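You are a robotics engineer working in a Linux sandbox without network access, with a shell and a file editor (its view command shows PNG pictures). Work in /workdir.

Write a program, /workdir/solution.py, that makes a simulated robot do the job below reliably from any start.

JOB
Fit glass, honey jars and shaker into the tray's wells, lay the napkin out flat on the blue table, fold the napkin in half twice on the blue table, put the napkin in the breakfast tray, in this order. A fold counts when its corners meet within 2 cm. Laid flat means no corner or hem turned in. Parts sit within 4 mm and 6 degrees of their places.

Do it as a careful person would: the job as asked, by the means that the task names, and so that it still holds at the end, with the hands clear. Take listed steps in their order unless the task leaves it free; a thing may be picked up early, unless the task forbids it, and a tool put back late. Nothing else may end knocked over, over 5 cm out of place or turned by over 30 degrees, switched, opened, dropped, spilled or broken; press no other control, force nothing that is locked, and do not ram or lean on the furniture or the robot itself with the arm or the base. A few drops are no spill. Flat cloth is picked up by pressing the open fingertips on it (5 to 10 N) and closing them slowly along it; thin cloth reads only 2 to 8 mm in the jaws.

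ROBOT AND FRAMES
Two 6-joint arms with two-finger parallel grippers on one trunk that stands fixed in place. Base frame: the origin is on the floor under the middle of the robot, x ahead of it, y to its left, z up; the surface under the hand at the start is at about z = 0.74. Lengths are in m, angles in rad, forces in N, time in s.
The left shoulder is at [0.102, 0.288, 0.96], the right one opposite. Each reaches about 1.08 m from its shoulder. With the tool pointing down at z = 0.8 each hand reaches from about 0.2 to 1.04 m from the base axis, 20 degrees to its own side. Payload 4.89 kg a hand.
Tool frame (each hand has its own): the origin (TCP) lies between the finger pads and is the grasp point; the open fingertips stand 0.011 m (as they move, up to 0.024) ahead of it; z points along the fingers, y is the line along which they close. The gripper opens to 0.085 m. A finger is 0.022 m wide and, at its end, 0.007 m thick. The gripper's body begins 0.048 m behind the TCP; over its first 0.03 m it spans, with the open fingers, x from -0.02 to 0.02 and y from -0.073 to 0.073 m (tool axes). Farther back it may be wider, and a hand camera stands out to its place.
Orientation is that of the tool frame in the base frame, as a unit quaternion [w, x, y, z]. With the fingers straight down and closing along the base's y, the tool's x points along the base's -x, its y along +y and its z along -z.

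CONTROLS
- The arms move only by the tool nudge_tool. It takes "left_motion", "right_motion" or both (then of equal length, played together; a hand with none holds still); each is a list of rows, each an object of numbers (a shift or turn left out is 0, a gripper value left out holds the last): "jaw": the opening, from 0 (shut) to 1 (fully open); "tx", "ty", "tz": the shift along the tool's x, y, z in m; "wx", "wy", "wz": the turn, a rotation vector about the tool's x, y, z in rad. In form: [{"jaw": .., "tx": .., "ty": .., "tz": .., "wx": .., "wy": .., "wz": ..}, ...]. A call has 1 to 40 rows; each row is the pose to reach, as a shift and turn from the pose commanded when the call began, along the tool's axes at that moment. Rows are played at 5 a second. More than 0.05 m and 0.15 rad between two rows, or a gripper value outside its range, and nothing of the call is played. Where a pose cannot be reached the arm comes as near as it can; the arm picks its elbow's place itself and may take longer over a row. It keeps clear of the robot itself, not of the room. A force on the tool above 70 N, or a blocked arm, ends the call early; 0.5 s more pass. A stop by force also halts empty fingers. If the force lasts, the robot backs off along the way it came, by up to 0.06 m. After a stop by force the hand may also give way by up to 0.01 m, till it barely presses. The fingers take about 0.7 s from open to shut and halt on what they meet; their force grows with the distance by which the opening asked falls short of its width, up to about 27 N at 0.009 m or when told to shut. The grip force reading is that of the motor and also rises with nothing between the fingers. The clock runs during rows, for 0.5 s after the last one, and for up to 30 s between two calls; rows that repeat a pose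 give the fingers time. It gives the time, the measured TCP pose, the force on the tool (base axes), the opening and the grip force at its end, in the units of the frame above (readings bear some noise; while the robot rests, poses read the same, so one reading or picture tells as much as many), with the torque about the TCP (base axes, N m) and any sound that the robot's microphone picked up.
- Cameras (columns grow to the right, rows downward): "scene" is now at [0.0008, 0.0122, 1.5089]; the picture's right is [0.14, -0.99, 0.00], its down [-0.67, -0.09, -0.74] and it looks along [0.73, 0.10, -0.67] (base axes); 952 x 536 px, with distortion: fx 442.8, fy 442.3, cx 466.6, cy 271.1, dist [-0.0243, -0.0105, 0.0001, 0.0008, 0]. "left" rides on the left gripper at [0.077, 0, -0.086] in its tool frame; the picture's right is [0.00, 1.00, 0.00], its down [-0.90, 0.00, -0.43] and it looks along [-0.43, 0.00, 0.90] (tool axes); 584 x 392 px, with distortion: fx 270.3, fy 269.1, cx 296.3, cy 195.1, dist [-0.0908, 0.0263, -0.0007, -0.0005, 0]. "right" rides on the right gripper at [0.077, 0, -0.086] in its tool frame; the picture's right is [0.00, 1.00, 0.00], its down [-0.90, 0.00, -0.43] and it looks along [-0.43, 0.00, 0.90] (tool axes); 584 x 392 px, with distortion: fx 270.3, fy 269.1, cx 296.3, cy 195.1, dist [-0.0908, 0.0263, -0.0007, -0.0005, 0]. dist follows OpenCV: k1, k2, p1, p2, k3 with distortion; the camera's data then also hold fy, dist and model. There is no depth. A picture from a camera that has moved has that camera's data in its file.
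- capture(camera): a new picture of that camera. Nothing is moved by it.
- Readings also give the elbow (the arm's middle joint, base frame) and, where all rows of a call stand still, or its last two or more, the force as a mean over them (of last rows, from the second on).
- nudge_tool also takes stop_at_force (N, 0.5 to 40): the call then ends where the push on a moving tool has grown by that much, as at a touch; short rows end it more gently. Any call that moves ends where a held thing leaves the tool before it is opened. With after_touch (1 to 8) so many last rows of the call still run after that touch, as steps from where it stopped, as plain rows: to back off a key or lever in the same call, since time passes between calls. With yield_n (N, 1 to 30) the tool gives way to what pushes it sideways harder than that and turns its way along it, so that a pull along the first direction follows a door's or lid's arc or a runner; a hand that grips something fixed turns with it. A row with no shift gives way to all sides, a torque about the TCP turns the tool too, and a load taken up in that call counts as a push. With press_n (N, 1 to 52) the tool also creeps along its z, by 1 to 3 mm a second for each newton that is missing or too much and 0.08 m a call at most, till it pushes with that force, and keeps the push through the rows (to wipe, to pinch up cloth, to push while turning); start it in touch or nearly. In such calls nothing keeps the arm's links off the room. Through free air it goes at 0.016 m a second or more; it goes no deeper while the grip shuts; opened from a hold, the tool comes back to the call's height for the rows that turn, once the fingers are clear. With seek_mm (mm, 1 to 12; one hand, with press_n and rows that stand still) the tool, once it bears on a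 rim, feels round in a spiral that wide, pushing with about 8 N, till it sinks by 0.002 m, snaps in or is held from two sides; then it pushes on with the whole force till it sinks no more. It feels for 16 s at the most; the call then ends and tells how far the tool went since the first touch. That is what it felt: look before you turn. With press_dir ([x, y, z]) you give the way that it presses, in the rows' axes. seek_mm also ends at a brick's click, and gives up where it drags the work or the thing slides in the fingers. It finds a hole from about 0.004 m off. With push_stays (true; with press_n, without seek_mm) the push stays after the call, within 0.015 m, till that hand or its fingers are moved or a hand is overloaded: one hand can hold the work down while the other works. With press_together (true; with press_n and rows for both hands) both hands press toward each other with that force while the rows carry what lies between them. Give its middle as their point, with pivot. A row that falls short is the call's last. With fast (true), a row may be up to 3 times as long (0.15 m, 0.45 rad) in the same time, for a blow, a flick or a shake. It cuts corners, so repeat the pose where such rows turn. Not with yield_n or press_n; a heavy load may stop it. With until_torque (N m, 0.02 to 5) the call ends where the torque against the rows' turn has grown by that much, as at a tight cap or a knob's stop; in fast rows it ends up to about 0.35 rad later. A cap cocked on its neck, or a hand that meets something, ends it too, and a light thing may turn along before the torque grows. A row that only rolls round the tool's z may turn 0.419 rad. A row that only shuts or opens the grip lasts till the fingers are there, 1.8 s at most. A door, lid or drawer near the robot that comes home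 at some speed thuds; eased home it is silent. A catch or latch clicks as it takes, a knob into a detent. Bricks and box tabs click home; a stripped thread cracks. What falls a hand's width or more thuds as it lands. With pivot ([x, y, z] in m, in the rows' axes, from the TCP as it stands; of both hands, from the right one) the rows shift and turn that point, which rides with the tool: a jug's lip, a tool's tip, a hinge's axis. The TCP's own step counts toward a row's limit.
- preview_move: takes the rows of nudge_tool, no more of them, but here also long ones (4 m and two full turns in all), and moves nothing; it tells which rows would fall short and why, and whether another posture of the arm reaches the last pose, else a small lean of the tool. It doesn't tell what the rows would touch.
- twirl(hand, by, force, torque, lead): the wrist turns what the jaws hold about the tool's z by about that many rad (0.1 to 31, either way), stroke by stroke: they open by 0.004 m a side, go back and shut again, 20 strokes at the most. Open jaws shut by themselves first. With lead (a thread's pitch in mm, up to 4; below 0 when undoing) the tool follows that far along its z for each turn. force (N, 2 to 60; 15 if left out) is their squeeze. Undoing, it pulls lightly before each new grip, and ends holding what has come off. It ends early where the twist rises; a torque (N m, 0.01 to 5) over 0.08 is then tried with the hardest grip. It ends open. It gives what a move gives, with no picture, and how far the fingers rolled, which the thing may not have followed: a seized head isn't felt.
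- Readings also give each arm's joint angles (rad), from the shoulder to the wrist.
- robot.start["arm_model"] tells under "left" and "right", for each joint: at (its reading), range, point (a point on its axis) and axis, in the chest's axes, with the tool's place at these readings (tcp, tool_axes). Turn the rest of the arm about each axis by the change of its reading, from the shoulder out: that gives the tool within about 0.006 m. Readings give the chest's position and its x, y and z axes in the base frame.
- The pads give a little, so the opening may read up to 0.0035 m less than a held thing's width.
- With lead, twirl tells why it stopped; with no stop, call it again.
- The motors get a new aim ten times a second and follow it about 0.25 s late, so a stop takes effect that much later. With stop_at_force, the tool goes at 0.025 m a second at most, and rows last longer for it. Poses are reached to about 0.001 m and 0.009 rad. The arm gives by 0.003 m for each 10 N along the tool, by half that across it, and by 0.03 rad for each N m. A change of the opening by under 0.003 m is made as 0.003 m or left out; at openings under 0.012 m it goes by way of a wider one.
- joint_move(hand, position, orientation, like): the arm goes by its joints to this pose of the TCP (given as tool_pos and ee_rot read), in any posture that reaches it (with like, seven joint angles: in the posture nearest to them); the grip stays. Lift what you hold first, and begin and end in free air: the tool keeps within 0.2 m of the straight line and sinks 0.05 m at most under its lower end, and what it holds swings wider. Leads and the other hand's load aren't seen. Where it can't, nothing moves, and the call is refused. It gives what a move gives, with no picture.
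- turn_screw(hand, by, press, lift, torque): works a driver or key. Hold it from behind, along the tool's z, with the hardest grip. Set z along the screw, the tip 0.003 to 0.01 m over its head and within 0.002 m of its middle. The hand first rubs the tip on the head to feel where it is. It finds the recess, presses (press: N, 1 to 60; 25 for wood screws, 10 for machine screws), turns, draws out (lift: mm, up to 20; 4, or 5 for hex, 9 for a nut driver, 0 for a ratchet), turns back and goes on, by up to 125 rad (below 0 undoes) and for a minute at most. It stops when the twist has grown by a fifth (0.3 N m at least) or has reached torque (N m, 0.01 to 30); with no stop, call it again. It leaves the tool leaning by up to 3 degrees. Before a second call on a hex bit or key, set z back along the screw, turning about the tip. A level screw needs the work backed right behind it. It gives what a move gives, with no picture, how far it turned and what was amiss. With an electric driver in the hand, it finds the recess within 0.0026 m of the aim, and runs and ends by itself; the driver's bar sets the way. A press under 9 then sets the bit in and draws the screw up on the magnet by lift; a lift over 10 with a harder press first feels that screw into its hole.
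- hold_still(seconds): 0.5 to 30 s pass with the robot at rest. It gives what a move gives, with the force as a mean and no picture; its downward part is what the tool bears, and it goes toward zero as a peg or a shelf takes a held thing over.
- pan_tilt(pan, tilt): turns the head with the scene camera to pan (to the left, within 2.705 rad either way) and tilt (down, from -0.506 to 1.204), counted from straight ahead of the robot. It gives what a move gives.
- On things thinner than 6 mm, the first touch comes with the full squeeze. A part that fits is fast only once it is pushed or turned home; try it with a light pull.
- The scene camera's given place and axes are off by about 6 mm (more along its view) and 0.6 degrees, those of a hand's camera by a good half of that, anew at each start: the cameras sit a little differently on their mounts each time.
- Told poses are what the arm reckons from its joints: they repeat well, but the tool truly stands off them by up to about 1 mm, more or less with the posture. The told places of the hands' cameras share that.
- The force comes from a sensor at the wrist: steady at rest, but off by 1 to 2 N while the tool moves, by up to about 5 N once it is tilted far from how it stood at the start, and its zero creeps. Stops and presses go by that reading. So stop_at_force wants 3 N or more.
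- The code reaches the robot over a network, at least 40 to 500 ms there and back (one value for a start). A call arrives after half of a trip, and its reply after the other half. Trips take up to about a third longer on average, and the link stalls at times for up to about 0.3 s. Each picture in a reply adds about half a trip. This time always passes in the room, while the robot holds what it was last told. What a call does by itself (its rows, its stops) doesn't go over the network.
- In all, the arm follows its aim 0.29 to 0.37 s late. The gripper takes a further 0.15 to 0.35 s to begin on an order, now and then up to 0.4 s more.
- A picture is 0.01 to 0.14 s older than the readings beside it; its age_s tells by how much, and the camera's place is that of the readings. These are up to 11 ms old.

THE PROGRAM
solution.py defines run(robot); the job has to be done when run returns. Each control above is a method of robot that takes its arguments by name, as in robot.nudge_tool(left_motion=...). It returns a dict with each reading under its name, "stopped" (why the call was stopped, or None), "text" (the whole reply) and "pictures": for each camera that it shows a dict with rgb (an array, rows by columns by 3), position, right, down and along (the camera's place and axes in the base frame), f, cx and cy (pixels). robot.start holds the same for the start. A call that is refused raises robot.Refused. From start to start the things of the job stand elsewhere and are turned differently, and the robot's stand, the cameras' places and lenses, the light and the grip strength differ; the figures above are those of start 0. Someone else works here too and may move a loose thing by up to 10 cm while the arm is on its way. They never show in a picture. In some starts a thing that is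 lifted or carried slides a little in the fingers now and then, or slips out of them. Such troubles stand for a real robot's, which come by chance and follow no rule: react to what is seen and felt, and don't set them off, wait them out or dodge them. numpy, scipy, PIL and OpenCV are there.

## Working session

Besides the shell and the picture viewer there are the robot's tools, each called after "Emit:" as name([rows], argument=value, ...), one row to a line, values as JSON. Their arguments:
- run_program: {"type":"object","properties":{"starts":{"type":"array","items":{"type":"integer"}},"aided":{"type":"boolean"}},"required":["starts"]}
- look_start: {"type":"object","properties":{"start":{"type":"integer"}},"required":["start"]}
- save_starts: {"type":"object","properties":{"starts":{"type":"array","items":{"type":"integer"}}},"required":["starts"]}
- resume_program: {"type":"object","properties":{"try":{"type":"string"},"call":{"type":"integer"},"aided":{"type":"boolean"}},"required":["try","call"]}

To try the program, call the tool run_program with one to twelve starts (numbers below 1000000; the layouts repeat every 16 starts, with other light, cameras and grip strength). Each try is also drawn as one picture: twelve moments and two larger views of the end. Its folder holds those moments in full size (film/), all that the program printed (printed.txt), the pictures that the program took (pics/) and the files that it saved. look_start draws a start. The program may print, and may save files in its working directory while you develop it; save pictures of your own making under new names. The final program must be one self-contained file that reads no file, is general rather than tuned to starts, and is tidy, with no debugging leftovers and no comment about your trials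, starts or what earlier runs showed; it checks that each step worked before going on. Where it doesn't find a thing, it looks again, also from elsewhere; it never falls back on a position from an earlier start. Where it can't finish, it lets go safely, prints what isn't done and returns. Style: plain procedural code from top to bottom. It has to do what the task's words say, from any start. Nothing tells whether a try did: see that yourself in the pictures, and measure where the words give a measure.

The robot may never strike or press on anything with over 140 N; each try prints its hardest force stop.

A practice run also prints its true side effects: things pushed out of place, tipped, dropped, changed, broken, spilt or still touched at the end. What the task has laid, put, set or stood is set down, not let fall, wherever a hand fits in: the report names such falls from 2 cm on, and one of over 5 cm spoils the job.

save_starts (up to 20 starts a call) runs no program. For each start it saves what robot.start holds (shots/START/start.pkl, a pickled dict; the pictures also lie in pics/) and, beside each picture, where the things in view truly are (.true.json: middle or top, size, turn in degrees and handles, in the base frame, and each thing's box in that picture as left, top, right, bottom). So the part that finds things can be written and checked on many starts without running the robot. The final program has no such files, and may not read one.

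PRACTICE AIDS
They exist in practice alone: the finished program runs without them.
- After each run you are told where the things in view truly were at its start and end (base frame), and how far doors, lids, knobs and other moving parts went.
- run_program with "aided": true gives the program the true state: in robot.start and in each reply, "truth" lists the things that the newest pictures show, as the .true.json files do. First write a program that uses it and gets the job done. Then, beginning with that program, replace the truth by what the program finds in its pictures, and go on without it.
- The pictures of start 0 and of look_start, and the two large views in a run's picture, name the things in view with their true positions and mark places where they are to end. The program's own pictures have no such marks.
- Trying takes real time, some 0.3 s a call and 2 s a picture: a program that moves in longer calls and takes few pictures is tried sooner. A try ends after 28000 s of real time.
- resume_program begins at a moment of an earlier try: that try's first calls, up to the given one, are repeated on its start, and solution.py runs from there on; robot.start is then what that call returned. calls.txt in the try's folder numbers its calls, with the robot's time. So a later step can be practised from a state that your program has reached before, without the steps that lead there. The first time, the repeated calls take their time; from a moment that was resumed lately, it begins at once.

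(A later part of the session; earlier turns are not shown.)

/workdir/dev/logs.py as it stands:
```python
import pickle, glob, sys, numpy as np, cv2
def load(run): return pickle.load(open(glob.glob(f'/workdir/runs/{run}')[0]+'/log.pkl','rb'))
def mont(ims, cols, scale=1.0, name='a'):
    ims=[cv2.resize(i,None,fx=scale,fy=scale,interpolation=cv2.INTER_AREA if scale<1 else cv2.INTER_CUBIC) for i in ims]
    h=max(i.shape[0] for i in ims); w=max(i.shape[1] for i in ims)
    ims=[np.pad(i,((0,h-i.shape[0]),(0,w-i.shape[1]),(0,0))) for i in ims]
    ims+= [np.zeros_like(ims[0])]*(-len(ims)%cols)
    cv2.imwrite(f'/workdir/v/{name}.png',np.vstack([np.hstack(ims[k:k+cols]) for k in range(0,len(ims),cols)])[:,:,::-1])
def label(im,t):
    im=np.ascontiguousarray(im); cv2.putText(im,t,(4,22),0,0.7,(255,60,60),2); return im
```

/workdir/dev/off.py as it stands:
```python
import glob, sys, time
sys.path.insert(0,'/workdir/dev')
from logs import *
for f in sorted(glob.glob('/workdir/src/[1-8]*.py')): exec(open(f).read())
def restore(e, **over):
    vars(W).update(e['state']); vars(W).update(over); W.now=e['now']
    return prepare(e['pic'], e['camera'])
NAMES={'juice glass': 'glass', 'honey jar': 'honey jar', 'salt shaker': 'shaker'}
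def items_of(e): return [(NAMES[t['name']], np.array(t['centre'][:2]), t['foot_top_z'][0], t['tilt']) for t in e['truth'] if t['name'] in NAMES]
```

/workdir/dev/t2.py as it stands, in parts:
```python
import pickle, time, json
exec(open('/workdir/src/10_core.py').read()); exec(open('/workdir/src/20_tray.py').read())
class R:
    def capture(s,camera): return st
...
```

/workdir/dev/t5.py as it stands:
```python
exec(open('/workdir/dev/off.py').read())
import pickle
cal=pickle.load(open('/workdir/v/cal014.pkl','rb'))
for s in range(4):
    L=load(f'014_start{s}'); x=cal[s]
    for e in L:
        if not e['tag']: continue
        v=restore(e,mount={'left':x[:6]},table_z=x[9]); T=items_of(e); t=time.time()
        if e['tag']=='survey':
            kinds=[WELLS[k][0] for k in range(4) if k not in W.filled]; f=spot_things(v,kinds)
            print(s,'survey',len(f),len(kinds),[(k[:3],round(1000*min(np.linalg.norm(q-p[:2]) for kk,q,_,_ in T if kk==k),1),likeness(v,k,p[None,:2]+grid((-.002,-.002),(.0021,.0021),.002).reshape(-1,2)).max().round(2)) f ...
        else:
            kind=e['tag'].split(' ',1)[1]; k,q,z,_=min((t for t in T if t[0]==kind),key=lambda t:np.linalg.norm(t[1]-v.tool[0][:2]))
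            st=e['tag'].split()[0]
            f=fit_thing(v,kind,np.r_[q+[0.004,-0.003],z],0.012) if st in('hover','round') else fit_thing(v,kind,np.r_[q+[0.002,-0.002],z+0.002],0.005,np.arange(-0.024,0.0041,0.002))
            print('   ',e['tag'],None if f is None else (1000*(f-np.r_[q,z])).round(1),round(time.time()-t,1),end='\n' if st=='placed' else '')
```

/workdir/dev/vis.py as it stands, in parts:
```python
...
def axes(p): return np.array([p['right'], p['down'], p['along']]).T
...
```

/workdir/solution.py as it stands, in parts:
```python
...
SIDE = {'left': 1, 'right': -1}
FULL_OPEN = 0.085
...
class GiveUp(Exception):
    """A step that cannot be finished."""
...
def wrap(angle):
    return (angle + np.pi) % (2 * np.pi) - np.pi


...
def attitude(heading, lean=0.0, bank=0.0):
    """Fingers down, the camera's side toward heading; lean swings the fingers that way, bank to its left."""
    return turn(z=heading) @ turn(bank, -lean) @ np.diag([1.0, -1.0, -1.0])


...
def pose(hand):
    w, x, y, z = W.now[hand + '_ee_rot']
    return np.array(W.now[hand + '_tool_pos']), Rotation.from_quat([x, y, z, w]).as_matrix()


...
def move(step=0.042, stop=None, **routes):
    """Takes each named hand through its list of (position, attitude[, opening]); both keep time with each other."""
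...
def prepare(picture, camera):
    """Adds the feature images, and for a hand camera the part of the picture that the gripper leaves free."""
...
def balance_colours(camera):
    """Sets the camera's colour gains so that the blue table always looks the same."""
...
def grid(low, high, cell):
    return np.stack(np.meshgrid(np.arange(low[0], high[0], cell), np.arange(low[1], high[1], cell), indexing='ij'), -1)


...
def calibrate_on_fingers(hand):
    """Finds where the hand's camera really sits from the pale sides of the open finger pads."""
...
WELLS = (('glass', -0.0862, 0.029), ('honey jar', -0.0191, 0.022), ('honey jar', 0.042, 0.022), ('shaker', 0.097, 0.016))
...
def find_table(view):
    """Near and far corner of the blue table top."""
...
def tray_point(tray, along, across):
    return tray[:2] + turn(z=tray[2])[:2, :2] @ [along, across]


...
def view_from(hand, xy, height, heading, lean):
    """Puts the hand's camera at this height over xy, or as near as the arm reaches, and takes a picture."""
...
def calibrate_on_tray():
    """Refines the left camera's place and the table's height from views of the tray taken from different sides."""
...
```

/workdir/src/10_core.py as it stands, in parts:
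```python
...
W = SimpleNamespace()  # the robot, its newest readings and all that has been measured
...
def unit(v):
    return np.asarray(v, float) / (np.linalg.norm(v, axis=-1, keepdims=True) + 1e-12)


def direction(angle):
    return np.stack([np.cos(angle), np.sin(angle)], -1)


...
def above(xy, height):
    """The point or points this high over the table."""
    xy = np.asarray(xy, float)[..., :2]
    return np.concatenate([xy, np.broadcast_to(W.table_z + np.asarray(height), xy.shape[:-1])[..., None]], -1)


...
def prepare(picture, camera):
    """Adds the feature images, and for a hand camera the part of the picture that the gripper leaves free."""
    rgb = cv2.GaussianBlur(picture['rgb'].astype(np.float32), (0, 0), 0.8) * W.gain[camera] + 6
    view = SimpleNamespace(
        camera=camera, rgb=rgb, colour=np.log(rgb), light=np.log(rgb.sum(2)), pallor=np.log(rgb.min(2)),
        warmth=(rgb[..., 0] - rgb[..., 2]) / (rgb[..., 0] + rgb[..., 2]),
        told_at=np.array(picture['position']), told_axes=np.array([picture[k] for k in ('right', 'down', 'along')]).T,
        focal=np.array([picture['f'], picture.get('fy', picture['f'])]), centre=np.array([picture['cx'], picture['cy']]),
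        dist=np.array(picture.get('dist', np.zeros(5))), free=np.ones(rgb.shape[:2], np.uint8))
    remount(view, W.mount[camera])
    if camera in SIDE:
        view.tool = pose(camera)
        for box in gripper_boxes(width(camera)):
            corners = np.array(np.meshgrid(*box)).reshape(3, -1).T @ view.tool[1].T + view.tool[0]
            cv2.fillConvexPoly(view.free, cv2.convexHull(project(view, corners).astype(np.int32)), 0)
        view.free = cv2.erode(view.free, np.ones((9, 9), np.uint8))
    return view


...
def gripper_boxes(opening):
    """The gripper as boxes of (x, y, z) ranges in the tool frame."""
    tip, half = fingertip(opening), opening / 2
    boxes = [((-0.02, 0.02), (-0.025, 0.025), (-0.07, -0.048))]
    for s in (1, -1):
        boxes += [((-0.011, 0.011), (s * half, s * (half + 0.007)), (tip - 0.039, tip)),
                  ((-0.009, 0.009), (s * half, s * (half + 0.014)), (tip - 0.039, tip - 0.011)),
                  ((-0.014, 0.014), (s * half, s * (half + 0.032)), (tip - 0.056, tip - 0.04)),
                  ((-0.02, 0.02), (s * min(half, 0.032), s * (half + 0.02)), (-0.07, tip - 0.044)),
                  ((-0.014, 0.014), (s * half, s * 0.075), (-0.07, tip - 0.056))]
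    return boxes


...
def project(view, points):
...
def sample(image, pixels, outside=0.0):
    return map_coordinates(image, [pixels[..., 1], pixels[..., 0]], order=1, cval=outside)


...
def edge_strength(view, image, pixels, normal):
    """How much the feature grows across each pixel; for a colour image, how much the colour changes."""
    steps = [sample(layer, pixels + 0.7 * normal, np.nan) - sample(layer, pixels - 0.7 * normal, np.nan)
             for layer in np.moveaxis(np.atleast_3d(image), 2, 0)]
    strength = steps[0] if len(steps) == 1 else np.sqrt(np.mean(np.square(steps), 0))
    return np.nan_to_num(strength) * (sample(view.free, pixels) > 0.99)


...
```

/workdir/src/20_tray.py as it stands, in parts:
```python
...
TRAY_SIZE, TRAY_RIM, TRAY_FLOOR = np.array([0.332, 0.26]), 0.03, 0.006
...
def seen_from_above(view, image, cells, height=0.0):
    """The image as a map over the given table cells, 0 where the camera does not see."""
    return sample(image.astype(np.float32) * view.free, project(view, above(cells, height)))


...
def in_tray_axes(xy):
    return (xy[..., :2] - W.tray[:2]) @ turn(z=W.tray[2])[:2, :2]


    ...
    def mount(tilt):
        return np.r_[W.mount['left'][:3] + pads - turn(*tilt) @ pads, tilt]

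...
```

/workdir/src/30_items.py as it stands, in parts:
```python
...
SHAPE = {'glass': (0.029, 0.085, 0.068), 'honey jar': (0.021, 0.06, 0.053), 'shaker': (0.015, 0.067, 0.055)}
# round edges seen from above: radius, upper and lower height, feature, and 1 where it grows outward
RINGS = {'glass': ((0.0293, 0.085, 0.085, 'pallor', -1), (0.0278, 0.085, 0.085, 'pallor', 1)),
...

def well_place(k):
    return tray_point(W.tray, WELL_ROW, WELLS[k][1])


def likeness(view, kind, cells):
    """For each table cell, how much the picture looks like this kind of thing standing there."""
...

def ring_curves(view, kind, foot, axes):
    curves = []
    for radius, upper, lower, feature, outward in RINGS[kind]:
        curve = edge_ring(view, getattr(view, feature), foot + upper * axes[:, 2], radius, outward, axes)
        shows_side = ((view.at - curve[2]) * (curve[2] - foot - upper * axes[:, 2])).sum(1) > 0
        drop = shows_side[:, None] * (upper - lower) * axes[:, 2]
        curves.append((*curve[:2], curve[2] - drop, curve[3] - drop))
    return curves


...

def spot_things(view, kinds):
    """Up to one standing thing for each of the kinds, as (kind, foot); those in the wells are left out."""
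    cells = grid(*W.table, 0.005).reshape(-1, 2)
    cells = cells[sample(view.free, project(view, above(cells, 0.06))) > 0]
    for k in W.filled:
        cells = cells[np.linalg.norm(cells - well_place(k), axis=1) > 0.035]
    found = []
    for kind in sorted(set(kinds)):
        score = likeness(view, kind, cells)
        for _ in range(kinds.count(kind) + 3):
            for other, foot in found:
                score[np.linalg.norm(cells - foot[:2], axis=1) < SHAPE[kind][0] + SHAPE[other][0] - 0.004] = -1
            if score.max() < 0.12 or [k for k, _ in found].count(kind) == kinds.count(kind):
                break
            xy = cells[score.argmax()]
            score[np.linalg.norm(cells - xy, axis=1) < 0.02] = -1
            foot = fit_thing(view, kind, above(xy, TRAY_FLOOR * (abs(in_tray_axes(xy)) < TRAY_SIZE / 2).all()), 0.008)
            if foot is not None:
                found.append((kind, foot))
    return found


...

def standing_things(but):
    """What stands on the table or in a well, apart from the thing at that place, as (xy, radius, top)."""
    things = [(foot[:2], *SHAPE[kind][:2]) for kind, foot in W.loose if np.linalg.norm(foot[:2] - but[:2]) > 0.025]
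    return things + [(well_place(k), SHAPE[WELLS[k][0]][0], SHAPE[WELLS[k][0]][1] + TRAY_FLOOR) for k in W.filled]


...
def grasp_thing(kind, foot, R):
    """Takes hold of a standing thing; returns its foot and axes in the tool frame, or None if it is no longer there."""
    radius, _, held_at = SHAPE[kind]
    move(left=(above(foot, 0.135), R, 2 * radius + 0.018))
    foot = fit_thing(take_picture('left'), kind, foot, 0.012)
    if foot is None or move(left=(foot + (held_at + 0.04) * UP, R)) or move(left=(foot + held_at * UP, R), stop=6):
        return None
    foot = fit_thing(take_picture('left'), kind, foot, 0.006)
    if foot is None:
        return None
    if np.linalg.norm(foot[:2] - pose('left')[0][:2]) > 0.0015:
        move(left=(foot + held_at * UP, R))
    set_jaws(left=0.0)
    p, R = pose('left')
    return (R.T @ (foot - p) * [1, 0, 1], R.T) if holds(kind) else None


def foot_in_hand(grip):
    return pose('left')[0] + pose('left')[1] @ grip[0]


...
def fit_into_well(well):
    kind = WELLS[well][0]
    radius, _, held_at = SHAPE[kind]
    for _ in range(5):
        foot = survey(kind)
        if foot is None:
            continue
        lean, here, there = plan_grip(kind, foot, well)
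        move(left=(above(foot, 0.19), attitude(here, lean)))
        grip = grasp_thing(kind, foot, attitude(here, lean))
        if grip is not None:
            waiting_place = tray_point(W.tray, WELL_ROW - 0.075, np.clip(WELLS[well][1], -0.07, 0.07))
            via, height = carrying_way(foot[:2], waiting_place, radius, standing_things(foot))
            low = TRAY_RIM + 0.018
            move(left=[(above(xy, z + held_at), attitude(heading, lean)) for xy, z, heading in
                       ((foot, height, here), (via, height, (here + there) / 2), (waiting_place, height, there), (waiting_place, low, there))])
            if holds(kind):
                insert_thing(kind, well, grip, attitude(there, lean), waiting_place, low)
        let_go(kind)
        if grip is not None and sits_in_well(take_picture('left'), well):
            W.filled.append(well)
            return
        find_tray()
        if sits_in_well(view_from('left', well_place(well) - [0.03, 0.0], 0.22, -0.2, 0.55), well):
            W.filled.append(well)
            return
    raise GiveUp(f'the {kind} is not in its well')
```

View /workdir/v/a.png

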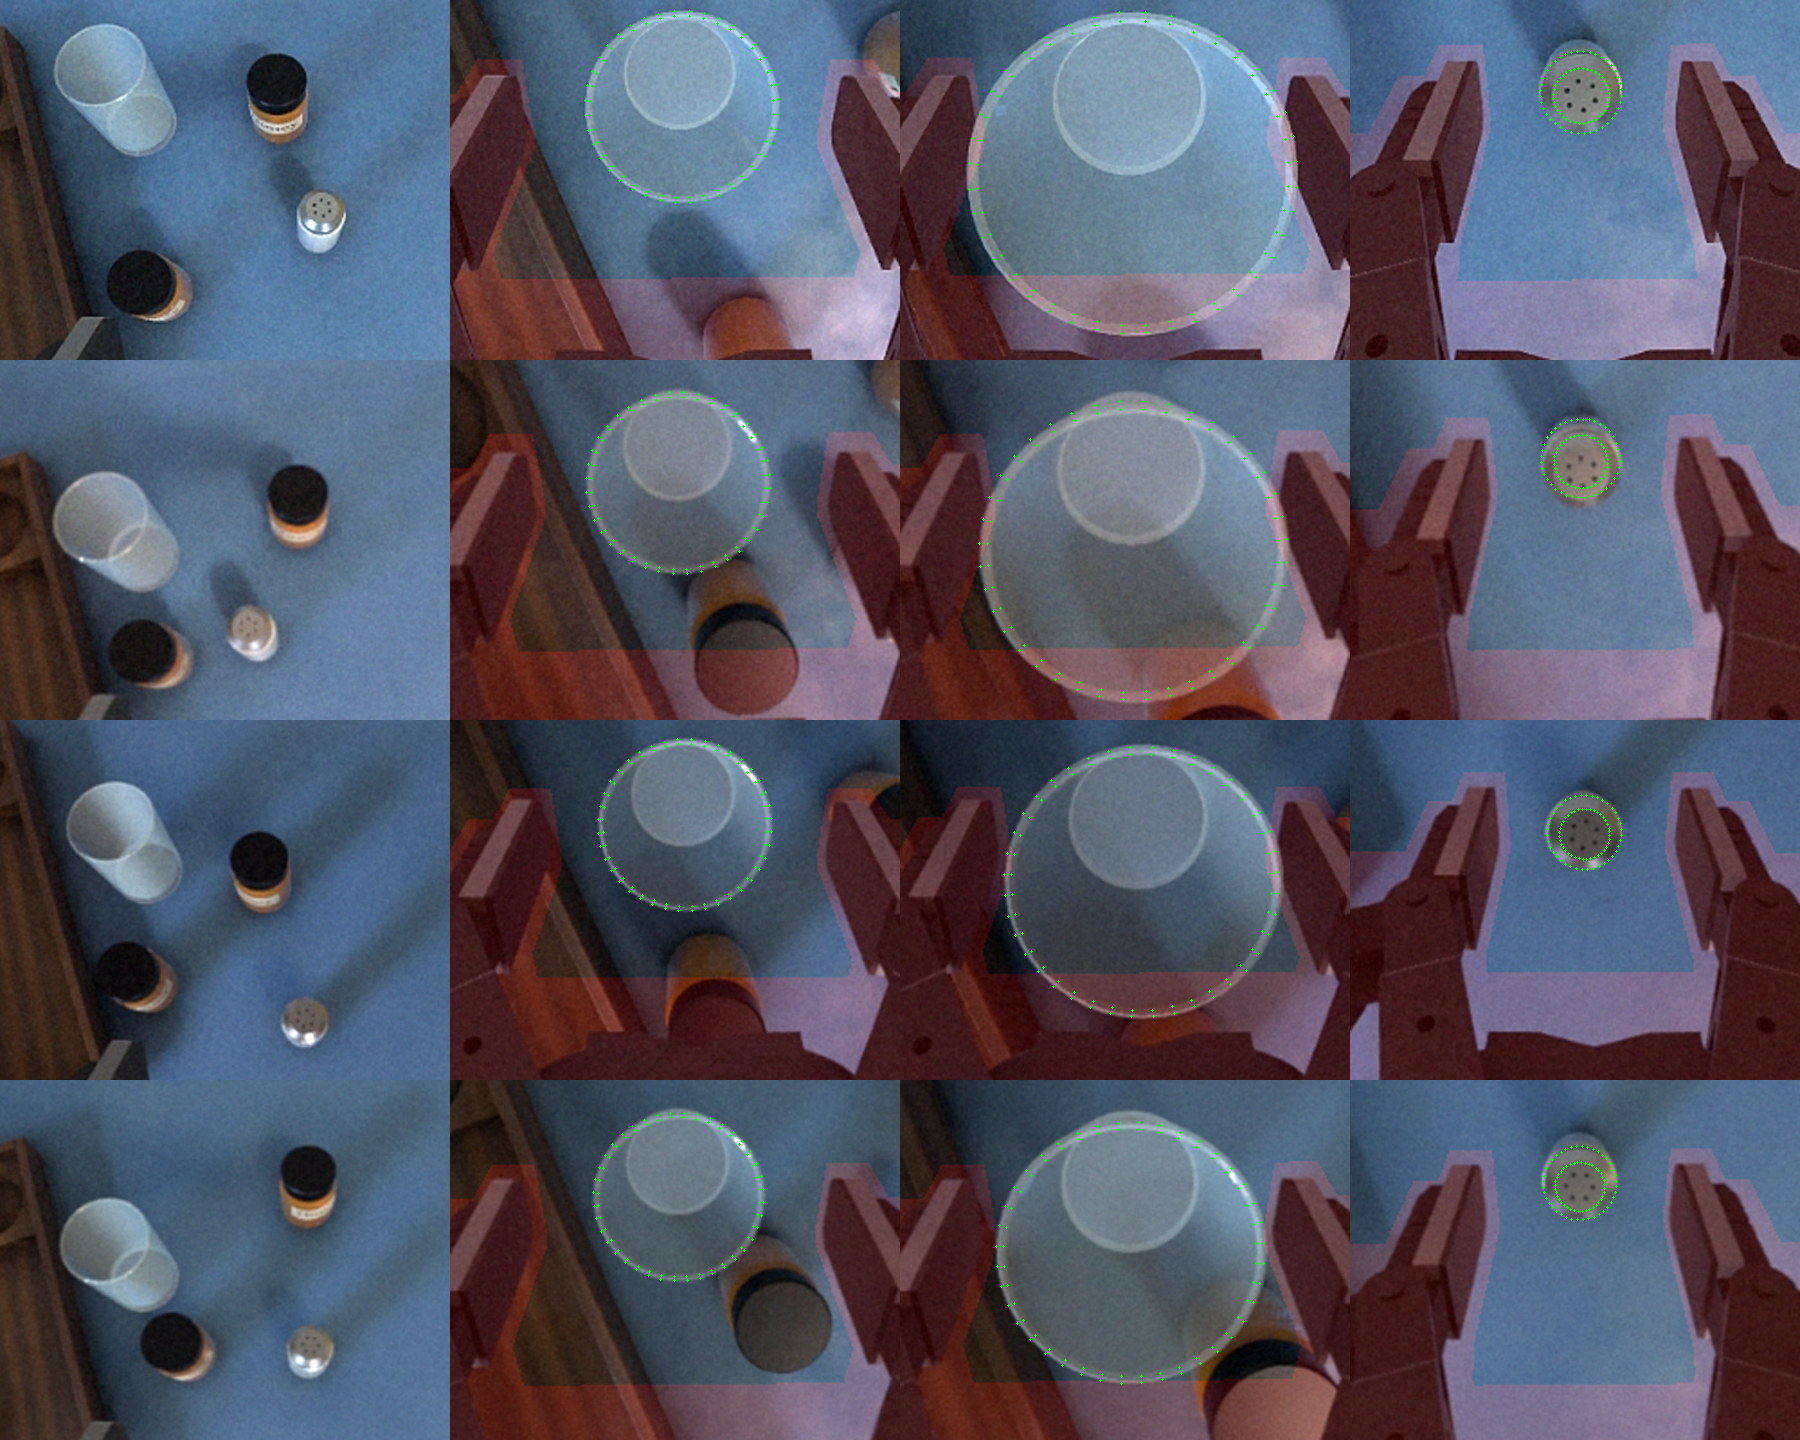

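```bash
cd /workdir; python3 - <<'E'
s=open('src/10_core.py').read()
s=s.replace("boxes = [((-0.02, 0.02), (-0.025, 0.025), (-0.07, -0.048))]","boxes = [((-0.02, 0.02), (-0.025, 0.025), (-0.07, -0.058))]")
s=s.replace("np.ones((9, 9), np.uint8)","np.ones((7, 7), np.uint8)")
open('src/10_core.py','w').write(s)
s=open('src/30_items.py').read()
a=s.index('# round edges'); b=s.index('def well_place')
s=s[:a]+'''# the round edge of the top: radius, upper and lower height
TOP_EDGE = {'glass': (0.0293, 0.085, 0.085), 'honey jar': (0.0199, 0.06, 0.05), 'shaker': (0.0145, 0.062, 0.058)}


'''+s[b:]
a=s.index('def ring_curves'); b=s.index('def spot_things')
s=s[:a]+'''def top_response(view, kind, feet, axes):
    """How clearly the picture shows the round edge of the top, and the shaker's holes, for each of these feet."""
    radius, upper, lower = TOP_EDGE[kind]
    spokes = direction(np.arange(36) * np.pi / 18) @ axes[:, :2].T
    shows_side = spokes @ (view.at - feet.mean(0)) > radius
    points = feet[:, None] + radius * spokes + np.where(shows_side, lower, upper)[:, None] * axes[:, 2]
    pixels = project(view, points)
    inward = unit(project(view, points - 0.001 * spokes) - pixels)
    strength = edge_strength(view, view.pallor if kind == 'glass' else view.colour, pixels, inward)
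    response = np.sqrt(np.maximum(strength, 0)).mean(1) ** 2
    if kind != 'shaker':
        return response
    cap = [sample(view.light, project(view, feet[:, None] + r * spokes + SHAPE[kind][1] * axes[:, 2])) for r in (0.0052, 0.003, 0.0074)]
    depth = np.minimum(np.minimum(cap[1], cap[2]), np.roll(cap[0], 3, 1)) - cap[0]
    return 0.3 * response + np.median(depth.reshape(-1, 6, 6), 1).max(1)


def fit_thing(view, kind, foot, sideways, heights=(0.0,), axes=np.eye(3)):
    """The foot of a thing, searched round a guess; None if its top is not seen there."""
    cell = 0.0008
    for _ in range(3):
        shifts = np.arange(-sideways, sideways + 1e-6, cell)
        feet = foot + np.stack(np.meshgrid(shifts, shifts, heights), -1).reshape(-1, 3) @ axes.T
        response = top_response(view, kind, feet, axes)
        foot, sideways, cell = feet[response.argmax()], 1.2 * cell, 0.4 * cell
        heights = np.arange(-3, 4) * 2 * cell if len(heights) > 1 else heights
    W.response = response.max()
    return foot if response.max() > 0.045 else None


'''+s[b:]
s=s.replace("for kind in sorted(set(kinds)):","for kind in sorted(set(kinds)):")
s=s.replace("""            foot = fit_thing(view, kind, above(xy, TRAY_FLOOR * (abs(in_tray_axes(xy)) < TRAY_SIZE / 2).all()), 0.008)
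""","""            foot = above(xy, TRAY_FLOOR * (abs(in_tray_axes(xy)) < TRAY_SIZE / 2).all())
            foot = foot if kind == 'shaker' else fit_thing(view, kind, foot, 0.008)
""")
open('src/30_items.py','w').write(s)
E
cat > dev/t7.py <<'E'
exec(open('/workdir/dev/off.py').read())
import pickle
cal=pickle.load(open('/workdir/v/cal014.pkl','rb')); D={k:[] for k in SHAPE}
for s in range(4):
    L=load(f'014_start{s}'); x=cal[s]
    for e in L:
        if e['tag'].split(' ')[0] in ('round','hover'):
            v=restore(e,mount={'left':x[:6]},table_z=x[9]); kind=e['tag'].split(' ',1)[1]
            k,q,z,_=min((t for t in items_of(e) if t[0]==kind),key=lambda t:np.linalg.norm(t[1]-v.tool[0][:2]))
            D[kind].append((v,np.r_[q,x[9]]))
for kind in SHAPE:
    r0,u0,l0=TOP_EDGE[kind]; res=[]
    for dr in np.arange(-8,9,2)*1e-4:
        for du in ((-0.004,-0.002,0,0.002) if kind=='shaker' else (0,)):
          for dl in ((0,) if kind=='glass' else (0,0.004,0.008,0.012)):
            TOP_EDGE[kind]=(r0+dr,u0+du,u0+du-dl); t=[]
            for v,f in D[kind]: fit_thing(v,kind,f,0.003); t.append(W.response)
            res.append((round(float(np.mean(np.log(t))),3),np.round(TOP_EDGE[kind],4).tolist()))
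    print(kind,sorted(res)[::-1][:4])
E
python3 dev/t7.py
```

```text
glass [(-1.376, [0.0295, 0.085, 0.085]), (-1.379, [0.0297, 0.085, 0.085]), (-1.454, [0.0293, 0.085, 0.085]), (-1.481, [0.0299, 0.085, 0.085])]
honey jar [(-0.488, [0.0197, 0.06, 0.06]), (-0.488, [0.0197, 0.06, 0.056]), (-0.516, [0.0199, 0.06, 0.06]), (-0.517, [0.0197, 0.06, 0.052])]
shaker [(-0.59, [0.0137, 0.064, 0.06]), (-0.592, [0.0153, 0.058, 0.05]), (-0.592, [0.0151, 0.058, 0.05]), (-0.593, [0.0153, 0.058, 0.054])]
```

```bash
cd /workdir; sed -i "s/^TOP_EDGE = .*/TOP_EDGE = {'glass': (0.0295, 0.085, 0.085), 'honey jar': (0.0198, 0.06, 0.056), 'shaker': (0.015, 0.059, 0.054)}/" src/30_items.py
python3 - <<'E'
s=open('/workdir/dev/t5.py').read()
s=s.replace("round(time.time()-t,1),end=","round(float(W.response),2),end=")
s=s.replace("            print('   '","            rr=W.response; fit_thing(v,kind,np.r_[q+[0.0,0.045],z],0.012); wrong=W.response; W.response=rr\n            print('   '").replace("round(float(W.response),2),end=","round(float(W.response),2),round(float(wrong),2),end=")
open('/workdir/dev/t5.py','w').write(s)
E
python3 dev/t5.py | sed 's/np.float64//g; s/np.float32//g; s/honey //g'
```

```text
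0 survey 4 4 [('gla', (0.7), (0.49)), ('hon', (2.8), (0.91)), ('hon', (1.0), (0.64)), ('sha', (5.0), (0.53))] 0.3
    hover glass [-0.8 -0.5  0. ] 0.23 0.01    round glass [-1.2 -0.7  0. ] 0.2 0.01    held glass [-0.6 -1.4  1.4] 0.11 0.01    low glass [-1.7 -1.2  1. ] 0.11 0.01    placed glass [-1.1 -1.3  0.4] 0.42 0.02
0 survey 3 3 [('hon', (2.7), (0.95)), ('hon', (1.0), (0.66)), ('sha', (5.0), (0.51))] 0.2
    hover jar [-1.3 -1.1  0. ] 0.7 0.03    round jar [-1.3 -1.4  0. ] 0.76 0.03    held jar [-0.9 -0.8 -0.6] 0.23 0.02    low jar [-0.9 -0.9 -0.3] 0.21 0.02    placed jar [-0.5 -0.1 -0.8] 0.56 0.16
0 survey 2 2 [('hon', (2.6), (0.92)), ('sha', (5.0), (0.5))] 0.2
    hover jar [-1.1 -1.   0. ] 0.69 0.02    round jar [-1.6 -1.3  0. ] 0.68 0.02    held jar [-1.5 -0.5 -0.5] 0.22 0.02    low jar [-1.  -0.3 -1.2] 0.2 0.02    placed jar [-0.8 -1.2 -0.8] 0.53 0.11
0 survey 1 1 [('sha', (0.0), (0.53))] 0.1
    hover shaker [-0.4 -1.1  0. ] 0.59 0.09    round shaker [-1.1 -1.   0. ] 1.05 0.13    held shaker [-1.3  0.7 -2.6] 0.81 0.05    low shaker [-0.1 -0.2  0.7] 1.0 0.03    placed shaker [-0.5 -0.9  0.7] 0.58 0.1
1 survey 4 4 [('gla', (1.6), (0.59)), ('hon', (2.5), (1.07)), ('hon', (1.2), (0.74)), ('sha', (2.8), (0.5))] 0.3
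    hover glass [-1.5  0.9  0. ] 0.25 0.02    round glass [-2.2  0.6  0. ] 0.17 0.01    held glass [-1.5  0.3  0.6] 0.08 0.01    low glass [-1.4  0.4  1.4] 0.08 0.01    placed glass [-0.9  0.1  2. ] 0.34 0.02
1 survey 3 3 [('hon', (3.0), (1.08)), ('hon', (1.8), (0.74)), ('sha', (2.8), (0.49))] 0.2
    hover jar [-1.3  0.5  0. ] 0.48 0.05    round jar [-1.7  0.6  0. ] 0.58 0.03    held jar [-1.5  1.  -0.3] 0.17 0.03    low jar [-1.6  1.5 -1. ] 0.17 0.02    placed jar [-1.8  1.3 -3.5] 0.46 0.15
1 survey 2 2 [('hon', (2.7), (1.07)), ('sha', (3.6), (0.47))] 0.2
    hover jar [-0.5 -0.1  0. ] 0.49 0.02    round jar [-1.  -0.1  0. ] 0.54 0.02    held jar [-0.8  0.  -0.1] 0.13 0.02    low jar [-1.3  0.5 -0.6] 0.12 0.02    placed jar [-1.9  0.8 -3.6] 0.45 0.12
1 survey 1 1 [('sha', (2.8), (0.45))] 0.1
    hover shaker [-1.5  0.5  0. ] 0.32 0.05    round shaker [-1.9  0.4  0. ] 0.87 0.14    held shaker [-0.9  2.6 -1.7] 0.46 0.03    low shaker [-1.4  2.2 -1.2] 0.4 0.03    placed shaker [-1.3  0.4  1.5] 0.36 0.02
2 survey 4 4 [('gla', (0.7), (0.48)), ('hon', (1.8), (1.26)), ('hon', (0.6), (0.83)), ('sha', (219.5), (0.41))] 0.3
    hover glass [0.5 0.1 0. ] 0.38 0.01    round glass [-0.3  0.2  0. ] 0.31 0.01    held glass [0.6 0.1 0.9] 0.19 0.01    low glass [ 1.3 -0.3  1.6] 0.19 0.01    placed glass [0.7 0.4 2.3] 0.56 0.02
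2 survey 3 3 [('hon', (1.7), (1.37)), ('hon', (0.2), (0.93)), ('sha', (3.0), (0.27))] 0.2
    hover jar [0.6 0.5 0. ] 0.54 0.03    round jar [0.3 0.1 0. ] 0.55 0.02    held jar [0.2 0.8 0.6] 0.18 0.01    low jar [0.4 0.2 0.3] 0.17 0.01    placed jar [ 0.5  0.4 -0.5] 0.37 0.08
2 survey 2 2 [('hon', (1.7), (1.35)), ('sha', (3.0), (0.28))] 0.2
    hover jar [0.  0.1 0. ] 0.67 0.03    round jar [-0.1 -0.3  0. ] 0.67 0.02    held jar [ 0.7  0.6 -1.2] 0.16 0.02    low jar [ 0.   0.9 -0.4] 0.14 0.01    placed jar [0.5 0.2 4.2] 0.14 0.11
2 survey 1 1 [('sha', (3.0), (0.26))] 0.1
    hover shaker [0.6 0.4 0. ] 0.33 0.07    round shaker [0.6 0.4 0. ] 1.09 0.17    held shaker [-0.5  0.6 -2.6] 0.95 0.09    low shaker [ 0.2  0.6 -2. ] 1.11 0.11    placed shaker [ 1.3 -0.1  5.3] 0.48 0.14
3 survey 4 4 [('gla', (1.6), (0.61)), ('hon', (1.1), (0.98)), ('hon', (1.3), (1.05)), ('sha', (2.0), (0.41))] 0.4
    hover glass [ 1.  -0.1  0. ] 0.29 0.01    round glass [0.3 0.1 0. ] 0.28 0.01    held glass [-0.3  0.3  0.9] 0.12 0.01    low glass [0.  0.1 0.9] 0.13 0.01    placed glass [1.  0.  1.7] 0.48 0.02
3 survey 3 3 [('hon', (1.2), (1.11)), ('hon', (0.8), (0.94)), ('sha', (2.0), (0.45))] 0.3
    hover jar [ 1.4 -0.3  0. ] 0.52 0.03    round jar [ 1.1 -0.6  0. ] 0.59 0.02    held jar [ 1.1 -0.4 -2. ] 0.17 0.05    low jar [ 1.  -0.9 -1. ] 0.17 0.04    placed jar [ 0.7 -0.5 -3.2] 0.46 0.16
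3 survey 2 2 [('hon', (0.8), (1.14)), ('sha', (2.0), (0.45))] 0.3
    hover jar [ 1.1 -0.5  0. ] 0.55 0.02    round jar [ 0.6 -0.4  0. ] 0.57 0.02    held jar [ 1.5  0.5 -1.6] 0.16 0.02    low jar [ 0.8  0.1 -2.6] 0.13 0.03    placed jar [ 1.2 -0.1 -3.6] 0.42 0.11
3 survey 1 1 [('sha', (2.0), (0.42))] 0.2
    hover shaker [0.8 0.  0. ] 0.25 0.02    round shaker [ 0.7 -0.2  0. ] 0.53 0.19    held shaker [ 0.   0.4 -3.7] 0.6 0.07    low shaker [-0.2  1.8 -5.3] 0.62 0.11    placed shaker [ 1.1 -0.7  3.8] 0.4 0.12
```

```bash
cd /workdir; python3 - <<'E'
s=open('src/30_items.py').read()
s=s.replace("""# the round edge of the top: radius, upper and lower height
TOP_EDGE = {'glass': (0.0295, 0.085, 0.085), 'honey jar': (0.0198, 0.06, 0.056), 'shaker': (0.015, 0.059, 0.054)}
""","""# the round edge of the top: radius, upper and lower height
TOP_EDGE = {'glass': (0.0295, 0.085, 0.085), 'honey jar': (0.0198, 0.06, 0.056), 'shaker': (0.015, 0.059, 0.054)}
LEAST_RESPONSE = {'glass': 0.05, 'honey jar': 0.09, 'shaker': 0.16}
""")
s=s.replace("return foot if response.max() > 0.045 else None","return foot if response.max() > LEAST_RESPONSE[kind] else None")
a=s.index('def spot_things'); b=s.index('def standing_things')
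s=s[:a]+'''def blank_out(view, kind, foot):
    """Marks the part of the picture that a known thing covers as unseen."""
    rim = foot[:2] + SHAPE[kind][0] * direction(np.arange(16) * np.pi / 8)
    outline = project(view, np.r_[above(rim, 0.0), above(rim, SHAPE[kind][1] + 0.004)])
    cv2.fillConvexPoly(view.free, cv2.convexHull(outline.astype(np.int32)), 0)


def spot_things(view, kinds):
    """Up to one standing thing for each of the kinds, as (kind, foot); those in the wells are left out."""
    cells = grid(*W.table, 0.004).reshape(-1, 2)
    cells = cells[sample(view.free, project(view, above(cells, 0.06))) > 0]
    for k in W.filled:
        blank_out(view, WELLS[k][0], well_place(k))
    found = []
    for kind in ('honey jar', 'glass', 'shaker'):
        score, wanted = likeness(view, kind, cells), len(found) + kinds.count(kind)
        while len(found) < wanted and score.max() > 0.15:
            xy = cells[score.argmax()]
            score[np.linalg.norm(cells - xy, axis=1) < 0.03] = -1
            foot = above(xy, TRAY_FLOOR * (abs(in_tray_axes(xy)) < TRAY_SIZE / 2).all())
            foot = foot if kind == 'shaker' else fit_thing(view, kind, foot, 0.008)
            if foot is not None:
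                found.append((kind, foot))
                blank_out(view, kind, foot)
    return found


def survey(kind, attempt):
    """Looks for the things that are still out of their wells, from further places as long as some are missing."""
    kinds = [WELLS[k][0] for k in range(len(WELLS)) if k not in W.filled]
    spots = [W.table[0, 0], tray_point(W.tray, 0.0, -0.26)[1]] + np.array([[0.14, 0], [0.24, -0.08], [0.05, 0.02], [0.17, 0.2]])
    W.loose = []
    for spot in np.roll(spots, -attempt, 0):
        view = view_from('left', spot, 0.33, -0.4, 0.65)
        for new, foot in spot_things(view, kinds):
            if all(np.linalg.norm(foot[:2] - known[:2]) > 0.025 for _, known in W.loose):
                W.loose.append((new, foot))
        if all([found for found, _ in W.loose].count(k) >= kinds.count(k) for k in kinds):
            break
    feet = [foot for found, foot in W.loose if found == kind]
    return min(feet, default=None, key=lambda foot: np.linalg.norm(foot[:2] - W.tray[:2]))


'''+s[b:]
s=s.replace("""    for _ in range(5):
        foot = survey(kind)""","""    for attempt in range(6):
        foot = survey(kind, attempt)""")
s=s.replace("""    p, R = pose('left')
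    foot = fit_thing(view, kind, foot_in_hand(grip), 0.005, np.arange(-0.024, 0.0041, 0.002), R @ grip[1])
""","""    p, R = pose('left')
    foot = fit_thing(view, kind, foot_in_hand(grip), 0.003, axes=R @ grip[1])
    if foot is not None and np.linalg.norm(foot - foot_in_hand(grip)) < 0.0015:
        return grip
    foot = fit_thing(view, kind, foot_in_hand(grip), 0.006, np.arange(-0.024, 0.0041, 0.002), R @ grip[1])
""")
open('src/30_items.py','w').write(s)
E
cat > src/90_run.py <<'E'


# ---------------------------------------------------------------- the job

def get_ready(robot):
    """Calibrates the cameras and measures table and tray."""
    W.robot, W.now = robot, dict(robot.start)
    W.shoulder = {hand: np.add(W.now['chest position'], robot.start['arm_model'][hand]['point'][0]) for hand in SIDE}
    W.mount = {camera: np.zeros(6) for camera in ('left', 'right', 'scene')}
    W.gain, W.table_z, W.filled, W.loose = {}, 0.74, [], []
    move(right=(above([0.68, -0.15], 0.28), attitude(np.pi), FULL_OPEN), left=(above([0.68, 0.3], 0.28), attitude(np.pi), FULL_OPEN))
    for hand in SIDE:
        balance_colours(hand)
        calibrate_on_fingers(hand)
    move(right=(above([0.48, -0.5], 0.3), attitude(np.pi)), left=(above([0.5, 0.45], 0.3), attitude(np.pi)))
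    for pan in (None, 0.1, -0.2, 0.4):
        if pan is not None:
            W.now.update(robot.pan_tilt(pan=pan, tilt=0.75))
        balance_colours('scene')
        W.table = find_table(take_picture('scene'))
        if W.table is not None:
            return calibrate_on_tray()
    raise GiveUp('the blue table was not found')
E
cat > dev/wrap.py <<'E'


# ===== development wrapper
import pickle as _pk, time as _tm, traceback as _tb
LOG = []; _LF = open('dev.txt', 'w'); W.truth = None
def dbg(*a):
    _LF.write(' '.join(str(np.round(x, 4).tolist()) if isinstance(x, (np.ndarray, np.floating)) else str(x) for x in a) + '\n'); _LF.flush()
def _state(): return _pk.loads(_pk.dumps({k: x for k, x in vars(W).items() if k not in ('robot', 'now', 'truth')}))
def _who():
    return '<'.join(f.name for f in _tb.extract_stack()[::-1] if f.name not in ('_who', 'take_picture', 'play', 'move', 'run', '_main', 'view_from', '_traced') and f.filename.endswith('solution.py'))[:60]
def _truth():
    out = []
    for t in W.truth or []:
        if t['name'] == 'napkin': out.append(f"napkin open {t['lies_open']} top {t['top_z']} corners {t['own_corners']}")
        elif 'foot_top_z' in t and not W.__dict__.get('cloth'): out.append(f"{t['name'][:5]} {t['centre'][:2]} z {t['foot_top_z'][0]}" + (f" TILT {t['tilt']}" if t['tilt'] > 1 else ''))
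    return '; '.join(out)
def take_picture(camera):
    r = W.robot.capture(camera=camera); W.truth = r.get('truth'); W.calls = W.__dict__.get('calls', 0) + 1
    LOG.append(dict(tag=_who(), camera=camera, pic=r['pictures'][camera], truth=W.truth, now={k: x for k, x in W.now.items() if k not in ('pictures', 'truth')}, state=_state()))
    dbg(f'[{W.calls}] PIC', len(LOG) - 1, camera, _who(), _truth())
    return prepare(r['pictures'][camera], camera)
class _Spy:
    def __init__(s, r): s.r = r; s.start = r.start; s.Refused = r.Refused
    def __getattr__(s, name):
        f = getattr(s.r, name)
        if name == 'capture': return f
        def _traced(**kw):
            t = _tm.time(); r = f(**kw); W.calls = W.__dict__.get('calls', 0) + 1
            hs = [h for h in SIDE if h + '_motion' in kw]
            dbg(f'[{W.calls}]', name[:5], len(kw[hs[0] + '_motion']) if hs else '', _who().split('<')[0], 't', r.get('clock'), {k: v for k, v in kw.items() if 'motion' not in k} or '',
                *[f"{h[0]} {r[h + '_tool_pos']} w {r[h + '_width']}" for h in hs], (r['stopped'] or '')[:110], *[l for l in r['text'].split('\n') if 'sound' in l.lower() or 'heard' in l.lower()])
            STATES[W.calls] = _state()
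            return r
        return _traced
STATES = {}
def run(robot):
    try:
        _main(_Spy(robot))
    except GiveUp as e:
        print('GIVEUP', e); dbg('GIVEUP', e)
    finally:
        _pk.dump(LOG, open('log.pkl', 'wb')); _pk.dump(STATES, open('states.pkl', 'wb'))
E
cat > dev/m_items.py <<'E'
def _main(robot):
    get_ready(robot); dbg('ready', W.mount['left'], W.mount['right'], W.tray, W.table_z, W.table)
    for well in range(4): fit_into_well(well)
    print('items done', W.now['clock'], W.calls)
E
cat > dev/mk.sh <<'E'
#!/bin/bash
cd /workdir; cat src/*.py dev/wrap.py "$@" > solution.py; python3 -c "import ast;ast.parse(open('solution.py').read())"; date
E
chmod +x dev/mk.sh; python3 dev/t5.py | grep survey | sed 's/np.float64//g; s/np.float32//g; s/honey //g' | head -16 | cut -c1-150; dev/mk.sh dev/m_items.py
```

```text
0 survey 4 4 [('hon', (2.7), (-30.72)), ('hon', (0.9), (-31.3)), ('gla', (0.7), (-38.72)), ('sha', (4.2), (-39.53))] 0.5
0 survey 3 3 [('hon', (2.7), (-30.58)), ('hon', (0.8), (-31.15)), ('sha', (7.1), (-39.66))] 0.5
0 survey 2 2 [('hon', (2.6), (-30.54)), ('sha', (4.2), (-39.65))] 0.5
0 survey 1 1 [('sha', (7.1), (-39.62))] 0.5
1 survey 4 4 [('hon', (2.6), (-30.75)), ('hon', (1.2), (-31.41)), ('gla', (1.6), (-38.61)), ('sha', (4.1), (-39.52))] 0.5
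1 survey 3 3 [('hon', (3.0), (-30.74)), ('hon', (1.9), (-31.43)), ('sha', (8.1), (-39.49))] 0.5
1 survey 2 2 [('hon', (2.7), (-30.66)), ('sha', (4.1), (-39.58))] 0.5
1 survey 1 1 [('sha', (4.1), (-39.57))] 0.5
2 survey 4 4 [('hon', (1.8), (-30.91)), ('hon', (0.6), (-32.01)), ('gla', (0.7), (-38.62)), ('sha', (2.0), (-39.41))] 0.5
2 survey 3 3 [('hon', (1.7), (-30.93)), ('hon', (0.2), (-32.14)), ('sha', (2.0), (-39.36))] 0.5
2 survey 2 2 [('hon', (1.7), (-30.86)), ('sha', (2.0), (-39.4))] 0.5
2 survey 1 1 [('sha', (2.0), (-39.3))] 0.5
3 survey 4 4 [('hon', (1.3), (-30.84)), ('hon', (1.1), (-31.0)), ('gla', (1.6), (-38.54)), ('sha', (4.1), (-39.44))] 0.7
3 survey 3 3 [('hon', (1.2), (-30.74)), ('hon', (0.8), (-31.0)), ('sha', (1.0), (-39.41))] 0.7
3 survey 2 2 [('hon', (0.8), (-30.73)), ('sha', (1.0), (-39.43))] 0.7
3 survey 1 1 [('sha', (4.1), (-39.46))] 0.6
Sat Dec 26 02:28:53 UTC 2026
```

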